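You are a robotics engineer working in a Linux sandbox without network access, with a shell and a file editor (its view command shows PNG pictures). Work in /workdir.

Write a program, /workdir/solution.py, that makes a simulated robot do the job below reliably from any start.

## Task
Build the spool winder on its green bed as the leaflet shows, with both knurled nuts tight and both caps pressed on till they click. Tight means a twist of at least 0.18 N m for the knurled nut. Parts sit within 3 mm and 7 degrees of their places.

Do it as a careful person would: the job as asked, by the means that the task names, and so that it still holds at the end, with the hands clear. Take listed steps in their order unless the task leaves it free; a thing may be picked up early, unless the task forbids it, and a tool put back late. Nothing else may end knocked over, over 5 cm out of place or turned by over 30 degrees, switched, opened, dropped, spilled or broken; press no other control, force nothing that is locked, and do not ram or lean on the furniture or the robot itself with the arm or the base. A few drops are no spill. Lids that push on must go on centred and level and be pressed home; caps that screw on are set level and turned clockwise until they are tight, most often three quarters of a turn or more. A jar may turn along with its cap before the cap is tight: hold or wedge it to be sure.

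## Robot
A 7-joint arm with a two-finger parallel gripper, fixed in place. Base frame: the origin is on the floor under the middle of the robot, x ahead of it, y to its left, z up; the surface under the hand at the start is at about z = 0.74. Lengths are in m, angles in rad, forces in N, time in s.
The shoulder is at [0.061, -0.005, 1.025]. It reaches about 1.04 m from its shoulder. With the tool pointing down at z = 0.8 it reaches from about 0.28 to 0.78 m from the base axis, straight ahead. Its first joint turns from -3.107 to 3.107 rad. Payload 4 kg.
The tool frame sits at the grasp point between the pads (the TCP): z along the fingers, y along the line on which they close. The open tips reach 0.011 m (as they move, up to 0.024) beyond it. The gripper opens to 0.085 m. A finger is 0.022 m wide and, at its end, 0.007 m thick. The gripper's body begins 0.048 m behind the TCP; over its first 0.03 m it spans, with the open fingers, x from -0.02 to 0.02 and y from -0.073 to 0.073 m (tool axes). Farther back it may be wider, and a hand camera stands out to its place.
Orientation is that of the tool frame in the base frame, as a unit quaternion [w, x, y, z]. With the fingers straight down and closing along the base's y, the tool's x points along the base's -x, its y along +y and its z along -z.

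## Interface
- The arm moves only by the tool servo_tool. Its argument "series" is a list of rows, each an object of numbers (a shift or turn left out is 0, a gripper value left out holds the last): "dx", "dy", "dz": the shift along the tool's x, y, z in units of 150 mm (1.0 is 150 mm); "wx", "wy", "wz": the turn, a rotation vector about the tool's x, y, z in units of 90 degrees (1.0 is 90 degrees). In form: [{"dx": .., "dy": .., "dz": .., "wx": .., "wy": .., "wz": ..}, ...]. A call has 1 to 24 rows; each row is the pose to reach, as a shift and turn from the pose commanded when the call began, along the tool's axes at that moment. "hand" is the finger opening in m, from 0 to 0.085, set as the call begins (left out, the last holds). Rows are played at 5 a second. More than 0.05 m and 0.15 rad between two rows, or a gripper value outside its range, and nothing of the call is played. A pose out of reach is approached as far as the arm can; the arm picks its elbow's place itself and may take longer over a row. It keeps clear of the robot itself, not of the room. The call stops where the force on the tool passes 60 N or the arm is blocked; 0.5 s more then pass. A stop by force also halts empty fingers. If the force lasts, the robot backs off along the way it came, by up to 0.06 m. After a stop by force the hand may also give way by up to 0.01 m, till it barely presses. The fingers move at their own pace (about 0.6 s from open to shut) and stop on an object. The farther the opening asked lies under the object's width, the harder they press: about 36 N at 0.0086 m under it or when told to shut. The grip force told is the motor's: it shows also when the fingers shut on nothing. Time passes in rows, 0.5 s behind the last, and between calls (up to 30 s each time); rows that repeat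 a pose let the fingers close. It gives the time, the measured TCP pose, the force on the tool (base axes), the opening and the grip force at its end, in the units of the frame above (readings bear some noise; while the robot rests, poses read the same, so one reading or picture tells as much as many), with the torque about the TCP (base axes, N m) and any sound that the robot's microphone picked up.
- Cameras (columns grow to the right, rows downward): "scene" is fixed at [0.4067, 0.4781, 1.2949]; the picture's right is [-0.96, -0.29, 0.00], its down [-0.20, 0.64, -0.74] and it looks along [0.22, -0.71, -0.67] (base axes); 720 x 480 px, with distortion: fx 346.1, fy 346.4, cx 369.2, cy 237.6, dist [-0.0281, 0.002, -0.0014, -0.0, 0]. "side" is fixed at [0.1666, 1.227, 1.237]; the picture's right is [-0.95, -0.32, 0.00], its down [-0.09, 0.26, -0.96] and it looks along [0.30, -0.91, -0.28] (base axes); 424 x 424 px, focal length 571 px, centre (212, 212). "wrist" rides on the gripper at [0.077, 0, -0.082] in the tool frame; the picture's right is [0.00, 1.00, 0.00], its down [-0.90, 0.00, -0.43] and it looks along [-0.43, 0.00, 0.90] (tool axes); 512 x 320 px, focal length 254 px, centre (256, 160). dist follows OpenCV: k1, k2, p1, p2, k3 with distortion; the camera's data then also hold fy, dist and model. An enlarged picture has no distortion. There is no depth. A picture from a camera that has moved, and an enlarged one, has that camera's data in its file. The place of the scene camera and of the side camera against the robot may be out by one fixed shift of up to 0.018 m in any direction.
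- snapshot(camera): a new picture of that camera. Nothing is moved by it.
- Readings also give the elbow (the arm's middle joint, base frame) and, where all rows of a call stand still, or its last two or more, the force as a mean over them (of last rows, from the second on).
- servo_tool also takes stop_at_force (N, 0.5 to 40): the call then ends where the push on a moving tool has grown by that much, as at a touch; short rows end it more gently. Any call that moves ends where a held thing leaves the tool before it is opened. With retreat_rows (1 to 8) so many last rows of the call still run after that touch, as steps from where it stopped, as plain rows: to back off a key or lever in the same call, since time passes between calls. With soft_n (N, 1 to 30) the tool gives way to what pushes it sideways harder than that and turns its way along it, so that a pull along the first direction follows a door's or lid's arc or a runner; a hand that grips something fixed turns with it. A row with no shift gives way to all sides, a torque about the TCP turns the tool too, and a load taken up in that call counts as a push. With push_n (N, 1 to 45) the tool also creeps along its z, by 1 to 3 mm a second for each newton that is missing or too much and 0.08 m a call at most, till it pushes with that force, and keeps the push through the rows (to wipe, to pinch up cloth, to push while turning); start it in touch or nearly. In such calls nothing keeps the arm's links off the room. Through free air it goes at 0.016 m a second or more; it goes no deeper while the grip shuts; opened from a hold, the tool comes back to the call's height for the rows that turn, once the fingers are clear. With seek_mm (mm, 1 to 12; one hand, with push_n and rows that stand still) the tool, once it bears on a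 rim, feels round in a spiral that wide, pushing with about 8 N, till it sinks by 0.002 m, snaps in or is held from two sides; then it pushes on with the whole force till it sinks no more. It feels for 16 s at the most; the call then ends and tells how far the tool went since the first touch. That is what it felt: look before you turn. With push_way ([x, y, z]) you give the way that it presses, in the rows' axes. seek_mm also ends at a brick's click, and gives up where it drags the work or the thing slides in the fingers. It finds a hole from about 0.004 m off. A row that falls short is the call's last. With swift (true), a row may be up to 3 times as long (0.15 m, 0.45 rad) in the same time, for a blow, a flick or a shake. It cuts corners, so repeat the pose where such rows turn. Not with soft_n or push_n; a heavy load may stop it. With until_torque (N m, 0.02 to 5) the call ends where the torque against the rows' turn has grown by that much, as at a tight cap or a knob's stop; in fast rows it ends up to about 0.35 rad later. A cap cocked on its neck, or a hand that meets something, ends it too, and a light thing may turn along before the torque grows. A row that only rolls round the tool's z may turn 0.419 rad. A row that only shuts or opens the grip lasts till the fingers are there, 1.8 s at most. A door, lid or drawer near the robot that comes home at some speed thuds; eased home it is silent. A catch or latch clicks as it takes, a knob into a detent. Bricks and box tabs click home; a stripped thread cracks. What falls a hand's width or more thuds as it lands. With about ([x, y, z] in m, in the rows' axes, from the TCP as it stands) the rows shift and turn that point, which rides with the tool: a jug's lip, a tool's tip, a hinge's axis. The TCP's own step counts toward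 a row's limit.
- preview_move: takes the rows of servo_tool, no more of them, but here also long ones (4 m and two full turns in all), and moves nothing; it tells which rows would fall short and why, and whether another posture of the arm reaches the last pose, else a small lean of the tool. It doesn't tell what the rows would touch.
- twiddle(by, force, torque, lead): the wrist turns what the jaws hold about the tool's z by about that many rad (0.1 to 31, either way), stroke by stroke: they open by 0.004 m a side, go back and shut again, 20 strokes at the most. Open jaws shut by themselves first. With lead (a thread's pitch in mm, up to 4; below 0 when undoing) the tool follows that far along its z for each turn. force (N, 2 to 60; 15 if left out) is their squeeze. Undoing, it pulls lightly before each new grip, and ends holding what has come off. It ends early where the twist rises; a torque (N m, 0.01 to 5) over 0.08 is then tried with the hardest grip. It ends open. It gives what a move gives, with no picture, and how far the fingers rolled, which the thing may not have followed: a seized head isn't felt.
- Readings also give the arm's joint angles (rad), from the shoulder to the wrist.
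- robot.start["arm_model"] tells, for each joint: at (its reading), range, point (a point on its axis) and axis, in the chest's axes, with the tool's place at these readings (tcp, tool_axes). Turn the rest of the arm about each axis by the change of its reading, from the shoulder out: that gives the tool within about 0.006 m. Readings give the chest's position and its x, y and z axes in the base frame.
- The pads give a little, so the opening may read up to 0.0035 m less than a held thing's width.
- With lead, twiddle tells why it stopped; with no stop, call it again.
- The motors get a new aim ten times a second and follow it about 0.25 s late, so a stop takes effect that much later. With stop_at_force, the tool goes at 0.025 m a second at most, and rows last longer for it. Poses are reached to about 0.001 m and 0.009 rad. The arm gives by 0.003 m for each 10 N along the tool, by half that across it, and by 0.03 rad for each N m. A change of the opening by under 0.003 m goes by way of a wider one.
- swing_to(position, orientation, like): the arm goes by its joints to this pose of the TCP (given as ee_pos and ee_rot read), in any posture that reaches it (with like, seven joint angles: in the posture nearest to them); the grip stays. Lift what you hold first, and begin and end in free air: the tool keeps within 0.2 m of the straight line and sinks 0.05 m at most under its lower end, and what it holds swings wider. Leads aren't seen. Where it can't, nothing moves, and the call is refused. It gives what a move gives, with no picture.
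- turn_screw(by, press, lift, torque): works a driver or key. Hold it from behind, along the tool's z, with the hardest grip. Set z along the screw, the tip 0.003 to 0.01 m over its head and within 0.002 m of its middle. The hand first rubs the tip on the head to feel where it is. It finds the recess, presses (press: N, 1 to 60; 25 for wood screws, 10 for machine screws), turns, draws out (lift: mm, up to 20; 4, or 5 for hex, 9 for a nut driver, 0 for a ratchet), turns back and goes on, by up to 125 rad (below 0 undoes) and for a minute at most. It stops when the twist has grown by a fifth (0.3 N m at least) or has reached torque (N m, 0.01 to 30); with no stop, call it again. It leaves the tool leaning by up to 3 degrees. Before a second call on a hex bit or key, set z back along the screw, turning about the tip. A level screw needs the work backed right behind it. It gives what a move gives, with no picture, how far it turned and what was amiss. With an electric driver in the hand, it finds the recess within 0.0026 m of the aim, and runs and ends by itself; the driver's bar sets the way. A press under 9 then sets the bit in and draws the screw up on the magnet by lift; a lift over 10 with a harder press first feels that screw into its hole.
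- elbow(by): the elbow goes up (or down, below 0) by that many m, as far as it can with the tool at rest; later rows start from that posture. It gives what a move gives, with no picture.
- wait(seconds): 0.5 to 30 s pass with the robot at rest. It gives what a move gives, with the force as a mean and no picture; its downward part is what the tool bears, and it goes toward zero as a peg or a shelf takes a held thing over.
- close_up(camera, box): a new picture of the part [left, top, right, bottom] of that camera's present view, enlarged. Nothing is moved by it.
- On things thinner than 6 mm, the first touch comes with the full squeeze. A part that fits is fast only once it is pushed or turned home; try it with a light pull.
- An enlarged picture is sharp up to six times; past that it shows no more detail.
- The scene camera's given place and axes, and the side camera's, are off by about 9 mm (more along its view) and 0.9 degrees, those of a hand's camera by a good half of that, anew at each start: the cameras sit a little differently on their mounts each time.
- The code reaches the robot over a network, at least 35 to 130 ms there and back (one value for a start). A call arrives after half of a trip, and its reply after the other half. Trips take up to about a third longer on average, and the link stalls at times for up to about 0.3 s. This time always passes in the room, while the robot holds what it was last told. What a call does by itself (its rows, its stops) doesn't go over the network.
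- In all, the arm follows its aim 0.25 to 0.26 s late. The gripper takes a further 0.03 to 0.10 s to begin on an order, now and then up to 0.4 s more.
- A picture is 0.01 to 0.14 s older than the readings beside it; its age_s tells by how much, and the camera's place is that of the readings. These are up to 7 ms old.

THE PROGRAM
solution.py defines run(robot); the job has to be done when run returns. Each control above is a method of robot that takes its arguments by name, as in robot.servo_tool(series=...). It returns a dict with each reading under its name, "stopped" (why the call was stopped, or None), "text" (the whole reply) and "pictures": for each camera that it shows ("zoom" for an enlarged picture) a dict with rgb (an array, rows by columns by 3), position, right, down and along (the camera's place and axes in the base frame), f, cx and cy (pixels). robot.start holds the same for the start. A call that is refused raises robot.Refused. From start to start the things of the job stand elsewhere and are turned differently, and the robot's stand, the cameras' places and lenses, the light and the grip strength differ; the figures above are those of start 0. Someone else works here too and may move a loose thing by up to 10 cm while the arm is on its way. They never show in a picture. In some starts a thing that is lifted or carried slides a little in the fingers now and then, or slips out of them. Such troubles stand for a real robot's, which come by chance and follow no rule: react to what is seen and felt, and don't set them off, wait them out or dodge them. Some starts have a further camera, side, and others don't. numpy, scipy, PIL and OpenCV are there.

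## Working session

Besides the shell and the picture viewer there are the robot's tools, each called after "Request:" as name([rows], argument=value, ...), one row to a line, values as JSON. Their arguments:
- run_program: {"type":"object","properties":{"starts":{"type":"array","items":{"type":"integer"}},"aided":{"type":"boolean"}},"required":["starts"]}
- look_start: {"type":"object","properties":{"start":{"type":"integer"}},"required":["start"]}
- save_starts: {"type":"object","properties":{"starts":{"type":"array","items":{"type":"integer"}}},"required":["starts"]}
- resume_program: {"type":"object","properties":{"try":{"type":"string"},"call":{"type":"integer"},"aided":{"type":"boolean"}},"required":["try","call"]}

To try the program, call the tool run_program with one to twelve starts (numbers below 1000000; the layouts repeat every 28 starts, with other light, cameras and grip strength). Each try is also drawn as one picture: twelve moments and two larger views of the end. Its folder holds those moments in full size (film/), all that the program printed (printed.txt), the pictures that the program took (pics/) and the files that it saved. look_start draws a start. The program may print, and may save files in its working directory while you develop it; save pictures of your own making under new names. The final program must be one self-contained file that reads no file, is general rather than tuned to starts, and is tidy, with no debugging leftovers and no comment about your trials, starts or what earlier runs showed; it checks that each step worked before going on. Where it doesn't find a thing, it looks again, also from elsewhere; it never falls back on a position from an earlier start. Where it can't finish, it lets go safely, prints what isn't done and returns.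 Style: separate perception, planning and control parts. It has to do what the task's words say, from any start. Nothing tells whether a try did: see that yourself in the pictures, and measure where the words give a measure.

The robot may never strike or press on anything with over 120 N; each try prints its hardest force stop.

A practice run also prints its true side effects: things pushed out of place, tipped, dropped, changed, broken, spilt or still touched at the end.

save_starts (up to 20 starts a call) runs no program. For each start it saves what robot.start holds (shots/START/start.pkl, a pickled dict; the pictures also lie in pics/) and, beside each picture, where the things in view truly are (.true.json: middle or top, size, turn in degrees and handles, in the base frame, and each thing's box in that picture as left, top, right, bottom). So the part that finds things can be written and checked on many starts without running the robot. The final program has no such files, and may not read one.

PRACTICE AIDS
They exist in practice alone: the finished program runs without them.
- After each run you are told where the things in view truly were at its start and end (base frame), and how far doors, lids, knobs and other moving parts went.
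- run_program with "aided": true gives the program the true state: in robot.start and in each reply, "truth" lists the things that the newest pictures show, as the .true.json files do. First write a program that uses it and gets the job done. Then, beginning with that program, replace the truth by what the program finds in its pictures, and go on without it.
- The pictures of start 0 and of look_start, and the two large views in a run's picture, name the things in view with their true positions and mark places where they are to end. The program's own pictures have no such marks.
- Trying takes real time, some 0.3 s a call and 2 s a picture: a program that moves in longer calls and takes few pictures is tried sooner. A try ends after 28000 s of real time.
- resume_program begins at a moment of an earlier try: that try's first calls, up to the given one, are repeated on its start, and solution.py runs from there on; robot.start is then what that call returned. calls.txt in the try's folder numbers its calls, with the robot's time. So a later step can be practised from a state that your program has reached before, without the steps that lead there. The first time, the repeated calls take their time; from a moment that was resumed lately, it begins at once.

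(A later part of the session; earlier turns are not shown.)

Request:
run_program(starts=[128,138,139,140,141,142,143,144,145,146,147,148])

```text
start 128: the program ran to its end; ended at 1767 s after 762 calls; force stops 0; side effects: none; picture: runs/042_start128/film.png
truly, at the start (base frame, m): large gear middle [0.384, 0.273, 0.767], turned -20.0 degrees; medium gear middle [0.474, 0.12, 0.748], turned -62.0 degrees; spindle gear middle [0.529, 0.223, 0.777], turned 147.0 degrees; gear bridge middle [0.74, 0.08, 0.756], turned -90.0 degrees; spacer middle [0.724, -0.116, 0.748], turned 172.0 degrees; spacer middle [0.778, -0.19, 0.748], turned 15.0 degrees; crank handle middle [0.807, 0.383, 0.76], turned 81.0 degrees; bare spool middle [0.83, -0.252, 0.76], turned 147.0 degrees; thread guide middle [0.74, -0.205, 0.774], turned -90.0 degrees; cone disc middle [0.48, -0.155, 0.745], turned -43.0 degrees; silk cone middle [0.632, -0.147, 0.777], turned -26.0 degrees; knurled nut middle [0.702, -0.261, 0.747], turned 71.0 degrees; knurled nut middle [0.642, -0.274, 0.747], turned -143.0 degrees; crank cap middle [0.519, -0.252, 0.747], turned 133.0 degrees; spool cap middle [0.649, -0.082, 0.747], turned -87.0 degrees
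truly, at the end (base frame, m): large gear middle [0.58, 0.135, 0.779], turned -90.0 degrees; medium gear middle [0.58, 0.077, 0.76], turned -40.0 degrees; spindle gear middle [0.58, 0.041, 0.789], turned -89.0 degrees; gear bridge middle [0.58, 0.089, 0.772], turned -90.0 degrees; spacer middle [0.579, 0.186, 0.76], turned -43.0 degrees; crank handle middle [0.58, 0.111, 0.816], turned -90.0 degrees; bare spool middle [0.58, 0.041, 0.798], turned -153.0 degrees; thread guide middle [0.647, 0.068, 0.786], turned -89.0 degrees; cone disc middle [0.64, -0.002, 0.757], turned -13.0 degrees; silk cone middle [0.64, -0.002, 0.799], turned -7.0 degrees; knurled nut middle [0.58, -0.008, 0.783], turned 170.0 degrees; knurled nut middle [0.58, 0.186, 0.783], turned -75.0 degrees; crank cap middle [0.58, 0.135, 0.814], turned 162.0 degrees; spool cap middle [0.58, 0.041, 0.826], turned -47.0 degrees; spool winder leaflet middle [0.929, 0.08, 0.873], turned -90.0 degrees
medium gear: it is no longer where it was
spacer: it is not in the fingers
The spool winder is built.

start 138: the program ran to its end; ended at 2737 s after 1117 calls; force stops 0; side effects: none; picture: runs/042_start138/film.png
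truly, at the start (base frame, m): large gear middle [0.706, 0.215, 0.767], turned -1.0 degrees; medium gear middle [0.509, 0.355, 0.748], turned -48.0 degrees; spindle gear middle [0.821, 0.341, 0.777], turned 179.0 degrees; gear bridge middle [0.74, 0.03, 0.756], turned -90.0 degrees; spacer middle [0.752, -0.207, 0.748], turned 34.0 degrees; spacer middle [0.697, -0.302, 0.748], turned 154.0 degrees; crank handle middle [0.462, 0.117, 0.76], turned -29.0 degrees; bare spool middle [0.486, -0.258, 0.76], turned -163.0 degrees; thread guide middle [0.74, -0.255, 0.774], turned -90.0 degrees; cone disc middle [0.413, -0.068, 0.745], turned 130.0 degrees; silk cone middle [0.471, 0.023, 0.777], turned 57.0 degrees; knurled nut middle [0.5, -0.2, 0.747], turned -171.0 degrees; knurled nut middle [0.546, -0.141, 0.747], turned 115.0 degrees; crank cap middle [0.791, 0.085, 0.747], turned -114.0 degrees; spool cap middle [0.53, 0.059, 0.747], turned 164.0 degrees
truly, at the end (base frame, m): large gear middle [0.58, 0.085, 0.779], turned -90.0 degrees; medium gear middle [0.58, 0.028, 0.76], turned -20.0 degrees; spindle gear middle [0.58, -0.009, 0.789], turned -148.0 degrees; gear bridge middle [0.58, 0.04, 0.772], turned -90.0 degrees; spacer middle [0.58, -0.057, 0.76], turned 124.0 degrees; spacer middle [0.58, 0.136, 0.76], turned -122.0 degrees; crank handle middle [0.58, 0.062, 0.816], turned -90.0 degrees; bare spool middle [0.58, -0.009, 0.798], turned 176.0 degrees; thread guide middle [0.647, 0.019, 0.786], turned -90.0 degrees; cone disc middle [0.641, -0.051, 0.757], turned 139.0 degrees; silk cone middle [0.642, -0.05, 0.799], turned 57.0 degrees; knurled nut middle [0.58, 0.136, 0.783], turned 58.0 degrees; knurled nut middle [0.58, -0.058, 0.783], turned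 -79.0 degrees; crank cap middle [0.58, 0.085, 0.814], turned -55.0 degrees; spool cap middle [0.53, 0.059, 0.747], turned 164.0 degrees; spool winder leaflet middle [0.929, 0.03, 0.873], turned -90.0 degrees
medium gear: the fingers met something on the way down
medium gear: it is no longer where it was
spool cap: it is no longer where it was
spool cap: it is no longer where it was
spool cap: it is no longer where it was
spool cap: it is no longer where it was
spool cap: it is no longer where it was
spool cap: it is no longer where it was
spool cap: it is no longer where it was
spool cap: it is no longer where it was
spool cap: it is no longer where it was
spool cap: it is no longer where it was
spool cap: it is no longer where it was
spool cap: it is no longer where it was
spool cap: it is no longer where it was
spool cap: it is no longer where it was
spool cap: it is no longer where it was
spool cap: it is no longer where it was
spool cap: it is no longer where it was
spool cap: it is no longer where it was
spool cap: it is no longer where it was
spool cap: it is no longer where it was
Stopped, since the spool cap could not be fitted. Not fitted: spool cap.

start 139: the program ran to its end; ended at 1251 s after 560 calls; force stops 0; side effects: none; picture: runs/042_start139/film.png
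truly, at the start (base frame, m): large gear middle [0.462, 0.097, 0.767], turned -147.0 degrees; medium gear middle [0.425, 0.225, 0.748], turned -44.0 degrees; spindle gear middle [0.719, 0.301, 0.777], turned -65.0 degrees; gear bridge middle [0.74, 0.13, 0.756], turned -90.0 degrees; spacer middle [0.516, -0.003, 0.748], turned -3.0 degrees; spacer middle [0.436, -0.171, 0.748], turned -134.0 degrees; crank handle middle [0.644, 0.419, 0.76], turned 97.0 degrees; bare spool middle [0.414, 0.007, 0.76], turned 16.0 degrees; thread guide middle [0.74, -0.155, 0.774], turned -90.0 degrees; cone disc middle [0.517, -0.123, 0.745], turned 84.0 degrees; silk cone middle [0.877, -0.188, 0.777], turned 78.0 degrees; knurled nut middle [0.784, -0.034, 0.747], turned -168.0 degrees; knurled nut middle [0.687, -0.084, 0.747], turned -133.0 degrees; crank cap middle [0.572, -0.102, 0.747], turned 155.0 degrees; spool cap middle [0.623, -0.086, 0.747], turned -92.0 degrees
truly, at the end (base frame, m): large gear middle [0.58, 0.185, 0.779], turned -90.0 degrees; medium gear middle [0.58, 0.127, 0.76], turned 0.0 degrees; spindle gear middle [0.58, 0.091, 0.789], turned -29.0 degrees; gear bridge middle [0.579, 0.14, 0.772], turned -90.0 degrees; spacer middle [0.581, 0.042, 0.76], turned 38.0 degrees; spacer middle [0.58, 0.237, 0.76], turned -15.0 degrees; crank handle middle [0.579, 0.162, 0.816], turned -90.0 degrees; bare spool middle [0.58, 0.092, 0.798], turned 75.0 degrees; thread guide middle [0.647, 0.119, 0.786], turned -90.0 degrees; cone disc middle [0.641, 0.049, 0.757], turned 120.0 degrees; silk cone middle [0.641, 0.048, 0.799], turned 110.0 degrees; knurled nut middle [0.58, 0.236, 0.783], turned 29.0 degrees; knurled nut middle [0.58, 0.042, 0.783], turned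 6.0 degrees; crank cap middle [0.58, 0.185, 0.814], turned -118.0 degrees; spool cap middle [0.58, 0.091, 0.826], turned -83.0 degrees; spool winder leaflet middle [0.929, 0.13, 0.873], turned -90.0 degrees
The spool winder is built.

start 140: the program ran to its end; ended at 1215 s after 555 calls; force stops 0; side effects: none; picture: runs/042_start140/film.png
truly, at the start (base frame, m): large gear middle [0.447, 0.252, 0.767], turned 79.0 degrees; medium gear middle [0.69, 0.376, 0.748], turned 100.0 degrees; spindle gear middle [0.778, 0.397, 0.777], turned -119.0 degrees; gear bridge middle [0.74, 0.08, 0.756], turned -90.0 degrees; spacer middle [0.82, -0.246, 0.748], turned -139.0 degrees; spacer middle [0.661, -0.203, 0.748], turned -145.0 degrees; crank handle middle [0.656, 0.287, 0.76], turned -164.0 degrees; bare spool middle [0.712, -0.133, 0.76], turned 40.0 degrees; thread guide middle [0.74, -0.205, 0.774], turned -90.0 degrees; cone disc middle [0.45, -0.155, 0.745], turned 163.0 degrees; silk cone middle [0.569, -0.098, 0.777], turned -95.0 degrees; knurled nut middle [0.736, -0.075, 0.747], turned -165.0 degrees; knurled nut middle [0.682, -0.28, 0.747], turned 139.0 degrees; crank cap middle [0.527, -0.258, 0.747], turned 165.0 degrees; spool cap middle [0.482, -0.063, 0.747], turned -40.0 degrees; floss card middle [0.559, 0.497, 0.763], turned -90.0 degrees
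truly, at the end (base frame, m): large gear middle [0.58, 0.135, 0.779], turned 90.0 degrees; medium gear middle [0.58, 0.077, 0.76], turned 140.0 degrees; spindle gear middle [0.58, 0.041, 0.789], turned -89.0 degrees; gear bridge middle [0.58, 0.089, 0.772], turned -90.0 degrees; spacer middle [0.579, 0.186, 0.76], turned 149.0 degrees; spacer middle [0.58, -0.007, 0.76], turned -165.0 degrees; crank handle middle [0.581, 0.112, 0.816], turned -90.0 degrees; bare spool middle [0.58, 0.041, 0.798], turned 110.0 degrees; thread guide middle [0.647, 0.068, 0.786], turned -90.0 degrees; cone disc middle [0.641, -0.002, 0.757], turned -168.0 degrees; silk cone middle [0.64, -0.002, 0.799], turned -95.0 degrees; knurled nut middle [0.58, -0.008, 0.783], turned -46.0 degrees; knurled nut middle [0.58, 0.186, 0.783], turned -115.0 degrees; crank cap middle [0.58, 0.135, 0.814], turned 155.0 degrees; spool cap middle [0.58, 0.041, 0.826], turned -20.0 degrees; spool winder leaflet middle [0.931, 0.085, 0.873], turned -90.0 degrees
large gear: it is no longer where it was
The spool winder is built.

start 141: the program ran to its end; ended at 1956 s after 810 calls; force stops 0; side effects: none; picture: runs/042_start141/film.png
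truly, at the start (base frame, m): large gear middle [0.355, 0.107, 0.767], turned -82.0 degrees; medium gear middle [0.713, 0.437, 0.748], turned -130.0 degrees; spindle gear middle [0.689, 0.288, 0.777], turned 167.0 degrees; gear bridge middle [0.69, 0.13, 0.756], turned -90.0 degrees; spacer middle [0.403, -0.072, 0.748], turned 170.0 degrees; spacer middle [0.661, -0.207, 0.748], turned 37.0 degrees; crank handle middle [0.43, 0.292, 0.76], turned 96.0 degrees; bare spool middle [0.637, 0.034, 0.76], turned -94.0 degrees; thread guide middle [0.69, -0.155, 0.774], turned -90.0 degrees; cone disc middle [0.602, -0.067, 0.745], turned -165.0 degrees; silk cone middle [0.683, -0.053, 0.777], turned -142.0 degrees; knurled nut middle [0.375, 0.012, 0.747], turned 53.0 degrees; knurled nut middle [0.737, 0.137, 0.747], turned -108.0 degrees; crank cap middle [0.817, -0.215, 0.747], turned 177.0 degrees; spool cap middle [0.699, -0.22, 0.747], turned -157.0 degrees; spool winder leaflet middle [0.879, 0.13, 0.873], turned -90.0 degrees
truly, at the end (base frame, m): large gear middle [0.53, 0.186, 0.779], turned -89.0 degrees; medium gear middle [0.53, 0.127, 0.76], turned -81.0 degrees; spindle gear middle [0.53, 0.091, 0.789], turned -118.0 degrees; gear bridge middle [0.53, 0.139, 0.772], turned -90.0 degrees; spacer middle [0.53, 0.237, 0.76], turned -110.0 degrees; spacer middle [0.531, 0.042, 0.76], turned 67.0 degrees; crank handle middle [0.53, 0.162, 0.816], turned -89.0 degrees; bare spool middle [0.53, 0.091, 0.798], turned -44.0 degrees; thread guide middle [0.597, 0.118, 0.786], turned -90.0 degrees; cone disc middle [0.591, 0.049, 0.757], turned -155.0 degrees; silk cone middle [0.592, 0.049, 0.799], turned -132.0 degrees; knurled nut middle [0.53, 0.042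, 0.783], turned -159.0 degrees; knurled nut middle [0.53, 0.236, 0.783], turned -2.0 degrees; crank cap middle [0.53, 0.185, 0.814], turned -33.0 degrees; spool cap middle [0.53, 0.091, 0.826], turned -45.0 degrees; spool winder leaflet middle [0.879, 0.13, 0.873], turned -90.0 degrees
gear bridge: it is not in the fingers
knurled nut: it is not in the fingers
spool cap: it is not in the fingers
The spool winder is built.

start 142: the program ran to its end; ended at 1249 s after 560 calls; force stops 0; side effects: none; picture: runs/042_start142/film.png
truly, at the start (base frame, m): large gear middle [0.614, 0.048, 0.767], turned -96.0 degrees; medium gear middle [0.44, 0.08, 0.748], turned -118.0 degrees; spindle gear middle [0.745, -0.039, 0.777], turned 180.0 degrees; gear bridge middle [0.69, -0.17, 0.756], turned -90.0 degrees; spacer middle [0.674, -0.025, 0.748], turned 10.0 degrees; spacer middle [0.65, -0.37, 0.748], turned 103.0 degrees; crank handle middle [0.519, 0.026, 0.76], turned -91.0 degrees; bare spool middle [0.394, -0.25, 0.76], turned 144.0 degrees; thread guide middle [0.69, -0.455, 0.774], turned -90.0 degrees; cone disc middle [0.507, -0.499, 0.745], turned -6.0 degrees; silk cone middle [0.63, -0.434, 0.777], turned 21.0 degrees; knurled nut middle [0.312, -0.338, 0.747], turned 129.0 degrees; knurled nut middle [0.712, -0.344, 0.747], turned -158.0 degrees; crank cap middle [0.446, -0.243, 0.747], turned 152.0 degrees; spool cap middle [0.643, -0.187, 0.747], turned -148.0 degrees
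truly, at the end (base frame, m): large gear middle [0.53, -0.115, 0.779], turned -86.0 degrees; medium gear middle [0.53, -0.173, 0.76], turned 97.0 degrees; spindle gear middle [0.53, -0.209, 0.789], turned 93.0 degrees; gear bridge middle [0.53, -0.162, 0.772], turned -90.0 degrees; spacer middle [0.53, -0.258, 0.76], turned -32.0 degrees; spacer middle [0.53, -0.063, 0.76], turned -78.0 degrees; crank handle middle [0.532, -0.138, 0.816], turned -86.0 degrees; bare spool middle [0.529, -0.209, 0.798], turned 130.0 degrees; thread guide middle [0.597, -0.182, 0.786], turned -89.0 degrees; cone disc middle [0.591, -0.252, 0.757], turned -26.0 degrees; silk cone middle [0.59, -0.253, 0.799], turned 41.0 degrees; knurled nut middle [0.53, -0.064, 0.783], turned -41.0 degrees; knurled nut middle [0.53, -0.258, 0.783], turned 31.0 degrees; crank cap middle [0.53, -0.115, 0.814], turned 172.0 degrees; spool cap middle [0.53, -0.209, 0.826], turned -167.0 degrees; spool winder leaflet middle [0.882, -0.192, 0.873], turned -90.0 degrees
medium gear: it is no longer where it was
The spool winder is built.

start 143: the program ran to its end; ended at 1198 s after 525 calls; force stops 0; side effects: none; picture: runs/042_start143/film.png
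truly, at the start (base frame, m): large gear middle [0.513, 0.374, 0.767], turned -83.0 degrees; medium gear middle [0.613, 0.351, 0.748], turned -133.0 degrees; spindle gear middle [0.743, 0.292, 0.777], turned 88.0 degrees; gear bridge middle [0.74, 0.08, 0.756], turned -90.0 degrees; spacer middle [0.689, 0.092, 0.748], turned -14.0 degrees; spacer middle [0.789, -0.257, 0.748], turned 55.0 degrees; crank handle middle [0.727, 0.38, 0.76], turned 100.0 degrees; bare spool middle [0.49, 0.064, 0.76], turned 68.0 degrees; thread guide middle [0.74, -0.205, 0.774], turned -90.0 degrees; cone disc middle [0.769, -0.09, 0.745], turned -156.0 degrees; silk cone middle [0.676, -0.264, 0.777], turned -144.0 degrees; knurled nut middle [0.654, -0.162, 0.747], turned -120.0 degrees; knurled nut middle [0.49, -0.022, 0.747], turned 61.0 degrees; crank cap middle [0.476, 0.207, 0.747], turned 62.0 degrees; spool cap middle [0.798, 0.013, 0.747], turned -132.0 degrees
truly, at the end (base frame, m): large gear middle [0.58, 0.135, 0.779], turned -90.0 degrees; medium gear middle [0.58, 0.077, 0.76], turned -82.0 degrees; spindle gear middle [0.58, 0.04, 0.789], turned 126.0 degrees; gear bridge middle [0.581, 0.088, 0.772], turned -90.0 degrees; spacer middle [0.58, -0.008, 0.76], turned -54.0 degrees; spacer middle [0.581, 0.186, 0.76], turned 174.0 degrees; crank handle middle [0.58, 0.111, 0.816], turned -90.0 degrees; bare spool middle [0.581, 0.04, 0.798], turned 122.0 degrees; thread guide middle [0.647, 0.068, 0.786], turned -89.0 degrees; cone disc middle [0.641, -0.002, 0.757], turned -154.0 degrees; silk cone middle [0.642, -0.003, 0.799], turned 176.0 degrees; knurled nut middle [0.58, -0.008, 0.783], turned 37.0 degrees; knurled nut middle [0.58, 0.186, 0.783], turned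 -130.0 degrees; crank cap middle [0.58, 0.135, 0.814], turned 124.0 degrees; spool cap middle [0.58, 0.04, 0.826], turned -112.0 degrees; spool winder leaflet middle [0.924, 0.092, 0.873], turned -90.0 degrees
The spool winder is built.

start 144: the program ran to its end; ended at 1212 s after 526 calls; force stops 0; side effects: none; picture: runs/042_start144/film.png
truly, at the start (base frame, m): large gear middle [0.524, 0.429, 0.767], turned 112.0 degrees; medium gear middle [0.656, 0.322, 0.748], turned -103.0 degrees; spindle gear middle [0.302, 0.241, 0.777], turned -94.0 degrees; gear bridge middle [0.69, 0.13, 0.756], turned -90.0 degrees; spacer middle [0.418, -0.198, 0.748], turned 43.0 degrees; spacer middle [0.735, 0.003, 0.748], turned 92.0 degrees; crank handle middle [0.645, 0.45, 0.76], turned 46.0 degrees; bare spool middle [0.386, -0.114, 0.76], turned 17.0 degrees; thread guide middle [0.69, -0.155, 0.774], turned -90.0 degrees; cone disc middle [0.662, -0.232, 0.745], turned -162.0 degrees; silk cone middle [0.674, -0.063, 0.777], turned -62.0 degrees; knurled nut middle [0.594, -0.131, 0.747], turned 129.0 degrees; knurled nut middle [0.52, -0.086, 0.747], turned -18.0 degrees; crank cap middle [0.388, 0.111, 0.747], turned 43.0 degrees; spool cap middle [0.741, 0.126, 0.747], turned -137.0 degrees; floss card middle [0.509, 0.547, 0.763], turned -90.0 degrees
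truly, at the end (base frame, m): large gear middle [0.53, 0.185, 0.779], turned 90.0 degrees; medium gear middle [0.53, 0.127, 0.76], turned -60.0 degrees; spindle gear middle [0.53, 0.091, 0.789], turned 119.0 degrees; gear bridge middle [0.53, 0.139, 0.772], turned -90.0 degrees; spacer middle [0.531, 0.042, 0.76], turned 93.0 degrees; spacer middle [0.53, 0.237, 0.76], turned -149.0 degrees; crank handle middle [0.53, 0.162, 0.816], turned -90.0 degrees; bare spool middle [0.53, 0.091, 0.798], turned 94.0 degrees; thread guide middle [0.597, 0.118, 0.786], turned -89.0 degrees; cone disc middle [0.591, 0.048, 0.757], turned 143.0 degrees; silk cone middle [0.592, 0.048, 0.799], turned -42.0 degrees; knurled nut middle [0.53, 0.042, 0.783], turned -79.0 degrees; knurled nut middle [0.53, 0.236, 0.783], turned 154.0 degrees; crank cap middle [0.53, 0.185, 0.814], turned 54.0 degrees; spool cap middle [0.53, 0.091, 0.826], turned 83.0 degrees; spool winder leaflet middle [0.879, 0.13, 0.873], turned -90.0 degrees
The spool winder is built.

start 145: the program ran to its end; ended at 1833 s after 793 calls; force stops 0; side effects: none; picture: runs/042_start145/film.png
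truly, at the start (base frame, m): large gear middle [0.5, 0.405, 0.767], turned 69.0 degrees; medium gear middle [0.656, 0.286, 0.748], turned -147.0 degrees; spindle gear middle [0.575, 0.294, 0.777], turned -177.0 degrees; gear bridge middle [0.74, 0.08, 0.756], turned -90.0 degrees; spacer middle [0.453, -0.168, 0.748], turned -126.0 degrees; spacer middle [0.42, 0.045, 0.748], turned 122.0 degrees; crank handle middle [0.487, 0.24, 0.76], turned -12.0 degrees; bare spool middle [0.498, -0.039, 0.76], turned -4.0 degrees; thread guide middle [0.74, -0.205, 0.774], turned -90.0 degrees; cone disc middle [0.38, -0.154, 0.745], turned 6.0 degrees; silk cone middle [0.799, -0.211, 0.777], turned 173.0 degrees; knurled nut middle [0.749, -0.086, 0.747], turned -28.0 degrees; knurled nut middle [0.792, -0.033, 0.747], turned 70.0 degrees; crank cap middle [0.774, 0.273, 0.747], turned -76.0 degrees; spool cap middle [0.693, -0.076, 0.747], turned -95.0 degrees
truly, at the end (base frame, m): large gear middle [0.58, 0.135, 0.779], turned 90.0 degrees; medium gear middle [0.58, 0.077, 0.76], turned -99.0 degrees; spindle gear middle [0.58, 0.041, 0.789], turned -118.0 degrees; gear bridge middle [0.579, 0.089, 0.772], turned -90.0 degrees; spacer middle [0.58, 0.187, 0.76], turned 174.0 degrees; spacer middle [0.58, -0.007, 0.76], turned 73.0 degrees; crank handle middle [0.581, 0.112, 0.816], turned -90.0 degrees; bare spool middle [0.581, 0.04, 0.798], turned 52.0 degrees; thread guide middle [0.647, 0.068, 0.786], turned -89.0 degrees; cone disc middle [0.642, -0.002, 0.757], turned 37.0 degrees; silk cone middle [0.64, -0.001, 0.799], turned -177.0 degrees; knurled nut middle [0.58, 0.186, 0.783], turned 131.0 degrees; knurled nut middle [0.58, -0.008, 0.783], turned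 -107.0 degrees; crank cap middle [0.58, 0.135, 0.814], turned -56.0 degrees; spool cap middle [0.58, 0.041, 0.826], turned -79.0 degrees; spool winder leaflet middle [0.923, 0.063, 0.873], turned -91.0 degrees
crank handle: it is not in the fingers
The spool winder is built.

start 146: the program ran to its end; ended at 1142 s after 515 calls; force stops 0; side effects: none; picture: runs/042_start146/film.png
truly, at the start (base frame, m): large gear middle [0.508, 0.269, 0.767], turned 95.0 degrees; medium gear middle [0.727, 0.357, 0.748], turned 48.0 degrees; spindle gear middle [0.658, 0.277, 0.777], turned -41.0 degrees; gear bridge middle [0.74, 0.08, 0.756], turned -90.0 degrees; spacer middle [0.789, -0.042, 0.748], turned 143.0 degrees; spacer middle [0.677, -0.181, 0.748], turned 125.0 degrees; crank handle middle [0.582, 0.355, 0.76], turned 154.0 degrees; bare spool middle [0.726, -0.103, 0.76], turned -1.0 degrees; thread guide middle [0.74, -0.205, 0.774], turned -90.0 degrees; cone disc middle [0.851, -0.236, 0.745], turned -77.0 degrees; silk cone middle [0.639, -0.262, 0.777], turned 19.0 degrees; knurled nut middle [0.602, -0.195, 0.747], turned -130.0 degrees; knurled nut middle [0.602, -0.126, 0.747], turned 2.0 degrees; crank cap middle [0.484, 0.113, 0.747], turned -36.0 degrees; spool cap middle [0.426, 0.039, 0.747], turned 90.0 degrees
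truly, at the end (base frame, m): large gear middle [0.58, 0.136, 0.779], turned 90.0 degrees; medium gear middle [0.58, 0.077, 0.76], turned 98.0 degrees; spindle gear middle [0.58, 0.041, 0.789], turned -147.0 degrees; gear bridge middle [0.58, 0.089, 0.772], turned -90.0 degrees; spacer middle [0.581, 0.186, 0.76], turned -127.0 degrees; spacer middle [0.58, -0.008, 0.76], turned 106.0 degrees; crank handle middle [0.58, 0.112, 0.816], turned -90.0 degrees; bare spool middle [0.581, 0.041, 0.798], turned 50.0 degrees; thread guide middle [0.647, 0.068, 0.786], turned -89.0 degrees; cone disc middle [0.642, -0.001, 0.757], turned -66.0 degrees; silk cone middle [0.642, -0.002, 0.799], turned -30.0 degrees; knurled nut middle [0.58, -0.008, 0.783], turned 14.0 degrees; knurled nut middle [0.58, 0.186, 0.783], turned 166.0 degrees; crank cap middle [0.58, 0.135, 0.814], turned -35.0 degrees; spool cap middle [0.58, 0.041, 0.826], turned 80.0 degrees; spool winder leaflet middle [0.932, 0.069, 0.873], turned -90.0 degrees
The spool winder is built.

start 147: the program ran to its end; ended at 1392 s after 619 calls; force stops 0; side effects: none; picture: runs/042_start147/film.png
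truly, at the start (base frame, m): large gear middle [0.611, 0.257, 0.767], turned -49.0 degrees; medium gear middle [0.508, 0.262, 0.748], turned -44.0 degrees; spindle gear middle [0.896, 0.344, 0.777], turned 127.0 degrees; gear bridge middle [0.74, 0.08, 0.756], turned -90.0 degrees; spacer middle [0.453, -0.103, 0.748], turned 79.0 degrees; spacer middle [0.477, 0.011, 0.748], turned -47.0 degrees; crank handle middle [0.653, 0.354, 0.76], turned 22.0 degrees; bare spool middle [0.69, 0.07, 0.76], turned -109.0 degrees; thread guide middle [0.74, -0.205, 0.774], turned -90.0 degrees; cone disc middle [0.573, -0.254, 0.745], turned 125.0 degrees; silk cone middle [0.554, -0.11, 0.777], turned 15.0 degrees; knurled nut middle [0.481, 0.103, 0.747], turned -140.0 degrees; knurled nut middle [0.625, -0.138, 0.747], turned 17.0 degrees; crank cap middle [0.8, -0.249, 0.747], turned 146.0 degrees; spool cap middle [0.79, 0.028, 0.747], turned 62.0 degrees; floss card middle [0.559, 0.497, 0.763], turned -90.0 degrees
truly, at the end (base frame, m): large gear middle [0.58, 0.135, 0.779], turned -90.0 degrees; medium gear middle [0.58, 0.077, 0.76], turned 2.0 degrees; spindle gear middle [0.58, 0.041, 0.789], turned 114.0 degrees; gear bridge middle [0.58, 0.089, 0.772], turned -90.0 degrees; spacer middle [0.58, 0.187, 0.76], turned 166.0 degrees; spacer middle [0.581, -0.008, 0.76], turned -86.0 degrees; crank handle middle [0.579, 0.112, 0.816], turned -91.0 degrees; bare spool middle [0.58, 0.042, 0.798], turned -49.0 degrees; thread guide middle [0.647, 0.068, 0.786], turned -90.0 degrees; cone disc middle [0.641, -0.002, 0.757], turned 124.0 degrees; silk cone middle [0.642, -0.001, 0.799], turned 35.0 degrees; knurled nut middle [0.58, 0.186, 0.783], turned -1.0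 degrees; knurled nut middle [0.58, -0.008, 0.783], turned -176.0 degrees; crank cap middle [0.58, 0.135, 0.814], turned -165.0 degrees; spool cap middle [0.58, 0.041, 0.826], turned 91.0 degrees; spool winder leaflet middle [0.929, 0.08, 0.873], turned -90.0 degrees
crank handle: it is no longer where it was
The spool winder is built.

start 148: the program ran to its end; ended at 1347 s after 581 calls; force stops 0; side effects: none; picture: runs/042_start148/film.png
truly, at the start (base frame, m): large gear middle [0.47, 0.24, 0.767], turned -161.0 degrees; medium gear middle [0.367, 0.029, 0.748], turned -153.0 degrees; spindle gear middle [0.681, 0.257, 0.777], turned 95.0 degrees; gear bridge middle [0.692, -0.016, 0.756], turned -91.0 degrees; spacer middle [0.425, 0.105, 0.748], turned -60.0 degrees; spacer middle [0.555, -0.398, 0.748], turned 13.0 degrees; crank handle middle [0.616, 0.15, 0.76], turned 118.0 degrees; bare spool middle [0.421, -0.096, 0.76], turned 4.0 degrees; thread guide middle [0.69, -0.305, 0.774], turned -90.0 degrees; cone disc middle [0.738, -0.105, 0.745], turned 74.0 degrees; silk cone middle [0.463, -0.293, 0.777], turned -169.0 degrees; knurled nut middle [0.674, -0.183, 0.747], turned 73.0 degrees; knurled nut middle [0.605, -0.331, 0.747], turned 75.0 degrees; crank cap middle [0.44, -0.014, 0.747], turned -166.0 degrees; spool cap middle [0.536, -0.176, 0.747], turned -13.0 degrees; floss card middle [0.509, 0.397, 0.763], turned -90.0 degrees
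truly, at the end (base frame, m): large gear middle [0.53, 0.035, 0.779], turned 90.0 degrees; medium gear middle [0.53, -0.023, 0.76], turned 120.0 degrees; spindle gear middle [0.53, -0.059, 0.789], turned 62.0 degrees; gear bridge middle [0.53, -0.011, 0.772], turned -90.0 degrees; spacer middle [0.53, -0.108, 0.76], turned -120.0 degrees; spacer middle [0.53, 0.086, 0.76], turned 33.0 degrees; crank handle middle [0.529, 0.012, 0.816], turned -90.0 degrees; bare spool middle [0.53, -0.059, 0.798], turned -36.0 degrees; thread guide middle [0.597, -0.032, 0.786], turned -89.0 degrees; cone disc middle [0.592, -0.101, 0.757], turned 63.0 degrees; silk cone middle [0.591, -0.102, 0.799], turned -135.0 degrees; knurled nut middle [0.53, -0.108, 0.783], turned -143.0 degrees; knurled nut middle [0.53, 0.086, 0.783], turned -88.0 degrees; crank cap middle [0.53, 0.035, 0.814], turned -167.0 degrees; spool cap middle [0.53, -0.059, 0.826], turned -23.0 degrees; spool winder leaflet middle [0.879, -0.02, 0.873], turned -90.0 degrees
gear bridge: it is not in the fingers
silk cone: it is not in the fingers
The spool winder is built.
```

```bash
cd /workdir; n=$(grep -n "===== spool cap" runs/042_start138/log.txt | head -1 | cut -d: -f1); tail -n +$n runs/042_start138/log.txt | grep -v "elbow\|out of reach" | cut -c1-200 | head -40; grep -n "medium gear" runs/042_start138/log.txt | cut -c1-200 | head -20
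```

```text
[1326 #583] ===== spool cap
[1331 #587]   measure spool cap d [-0.29 -0.25  0.  ] -0.0 s0.95 p0.87 
[1334 #589]  grasp heading 180 tilt 0 lean 0 [ 4.    0.   20.63]
[1339 #592]   measure spool cap d [0. 0. 0.] 0.0 s0.00 p0.00 
[1339 #592] TROUBLE it is no longer where it was
[1374 #611] STUDY spool cap score 0.82 [530.  60. 747.] lean 0 
[1398 #616]   measure spool cap d [ 0.07 -0.35  0.  ] 0.0 s0.96 p0.87 
[1402 #618]  grasp heading 180 tilt 0 lean 0 [ 4.    0.   20.63]
[1407 #621]   measure spool cap d [0. 0. 0.] 0.0 s0.00 p0.00 
[1407 #621] TROUBLE it is no longer where it was
[1444 #641] STUDY spool cap score 0.76 [530.  60. 747.] lean 0 
[1469 #645]   measure spool cap d [ 0.23 -0.3   0.  ] -0.0 s0.94 p0.87 
[1473 #646]  grasp heading 180 tilt 0 lean 0 [ 4.    0.   20.63]
[1478 #649]   measure spool cap d [0. 0. 0.] 0.0 s0.00 p0.00 
[1478 #649] TROUBLE it is no longer where it was
[1515 #669] STUDY spool cap score 0.79 [530.  60. 747.] lean 0 
[1538 #673]   measure spool cap d [-0.11 -0.1   0.  ] -0.0 s0.94 p0.87 
[1543 #674]  grasp heading 180 tilt 0 lean 0 [ 4.    0.   20.63]
[1548 #677]   measure spool cap d [ 0.61 -0.71  0.  ] 0.0 s0.00 p0.05 
[1548 #677] TROUBLE it is no longer where it was
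[1577 #693] STUDY spool cap score 0.74 [530.  60. 747.] lean 0 
[1601 #697]   measure spool cap d [ 0.16 -0.51  0.  ] 0.0 s0.95 p0.87 
[1607 #699]  grasp heading 180 tilt 0 lean 0 [ 4.    0.   20.63]
[1612 #702]   measure spool cap d [0. 0. 0.] 0.0 s0.00 p0.02 
[1612 #702] TROUBLE it is no longer where it was
[1649 #722] STUDY spool cap score 0.72 [530.  59. 747.] lean 0 
[1673 #726]   measure spool cap d [-0.26 -0.1   0.  ] -0.0 s0.94 p0.87 
[1679 #727]  grasp heading 180 tilt 0 lean 0 [ 4.    0.   20.63]
[1684 #730]   measure spool cap d [0. 0. 0.] 0.0 s0.00 p0.00 
[1684 #730] TROUBLE it is no longer where it was
[1720 #749] STUDY spool cap score 0.75 [530.  59. 747.] lean 0 
[1748 #754]   measure spool cap d [-0.04  0.06  0.  ] -0.0 s0.98 p0.87 
[1755 #755]  grasp heading 180 tilt 0 lean 0 [ 4.    0.   20.63]
[1760 #758]   measure spool cap d [0. 0. 0.] 0.0 s0.00 p0.00 
[1760 #758] TROUBLE it is no longer where it was
[1795 #777] STUDY spool cap score 0.81 [530.  60. 747.] lean 0 
[1821 #782]   measure spool cap d [ 0.18 -0.16  0.  ] -0.0 s0.96 p0.87 
[1828 #784]  grasp heading 180 tilt 0 lean 0 [ 4.    0.   20.63]
[1833 #787]   measure spool cap d [0. 0. 0.] 0.0 s0.00 p0.00 
[1833 #787] TROUBLE it is no longer where it was
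10:[47 #36] id medium gear 0.78 [0.51 0.35] ['medium gear 0.87 0.98'] -> medium gear 
36:[162 #101] ===== medium gear
37:[171 #104]   measure medium gear d [-0.24 -0.46  0.  ] -0.1 s0.90 p0.87 
43:[193 #114]   measure medium gear d [ 5.97 -8.02  0.  ] -5.6 s0.09 p0.07 
47:[227 #133] STUDY medium gear score 0.83 [526. 306. 748.] lean 0 
48:[249 #137]   measure medium gear d [ 0.01 -0.48  0.  ] 0.1 s0.87 p0.88 
50:[256 #141]   measure medium gear d [0.26 0.32 0.  ] 0.0 s0.86 p0.88 
51:[259 #144]   measure medium gear d [-0.19 -0.96  0.  ] -0.0 s0.81 p0.89 
53:[267 #147]   held medium gear d [ 0.06 -0.01 -0.06] [0.01 0.01 0.01] s0.87  0.0469
55:[278 #156]   seated medium gear d [0.07 0.08 0.05] 0.1 s0.87 p0.83 
```

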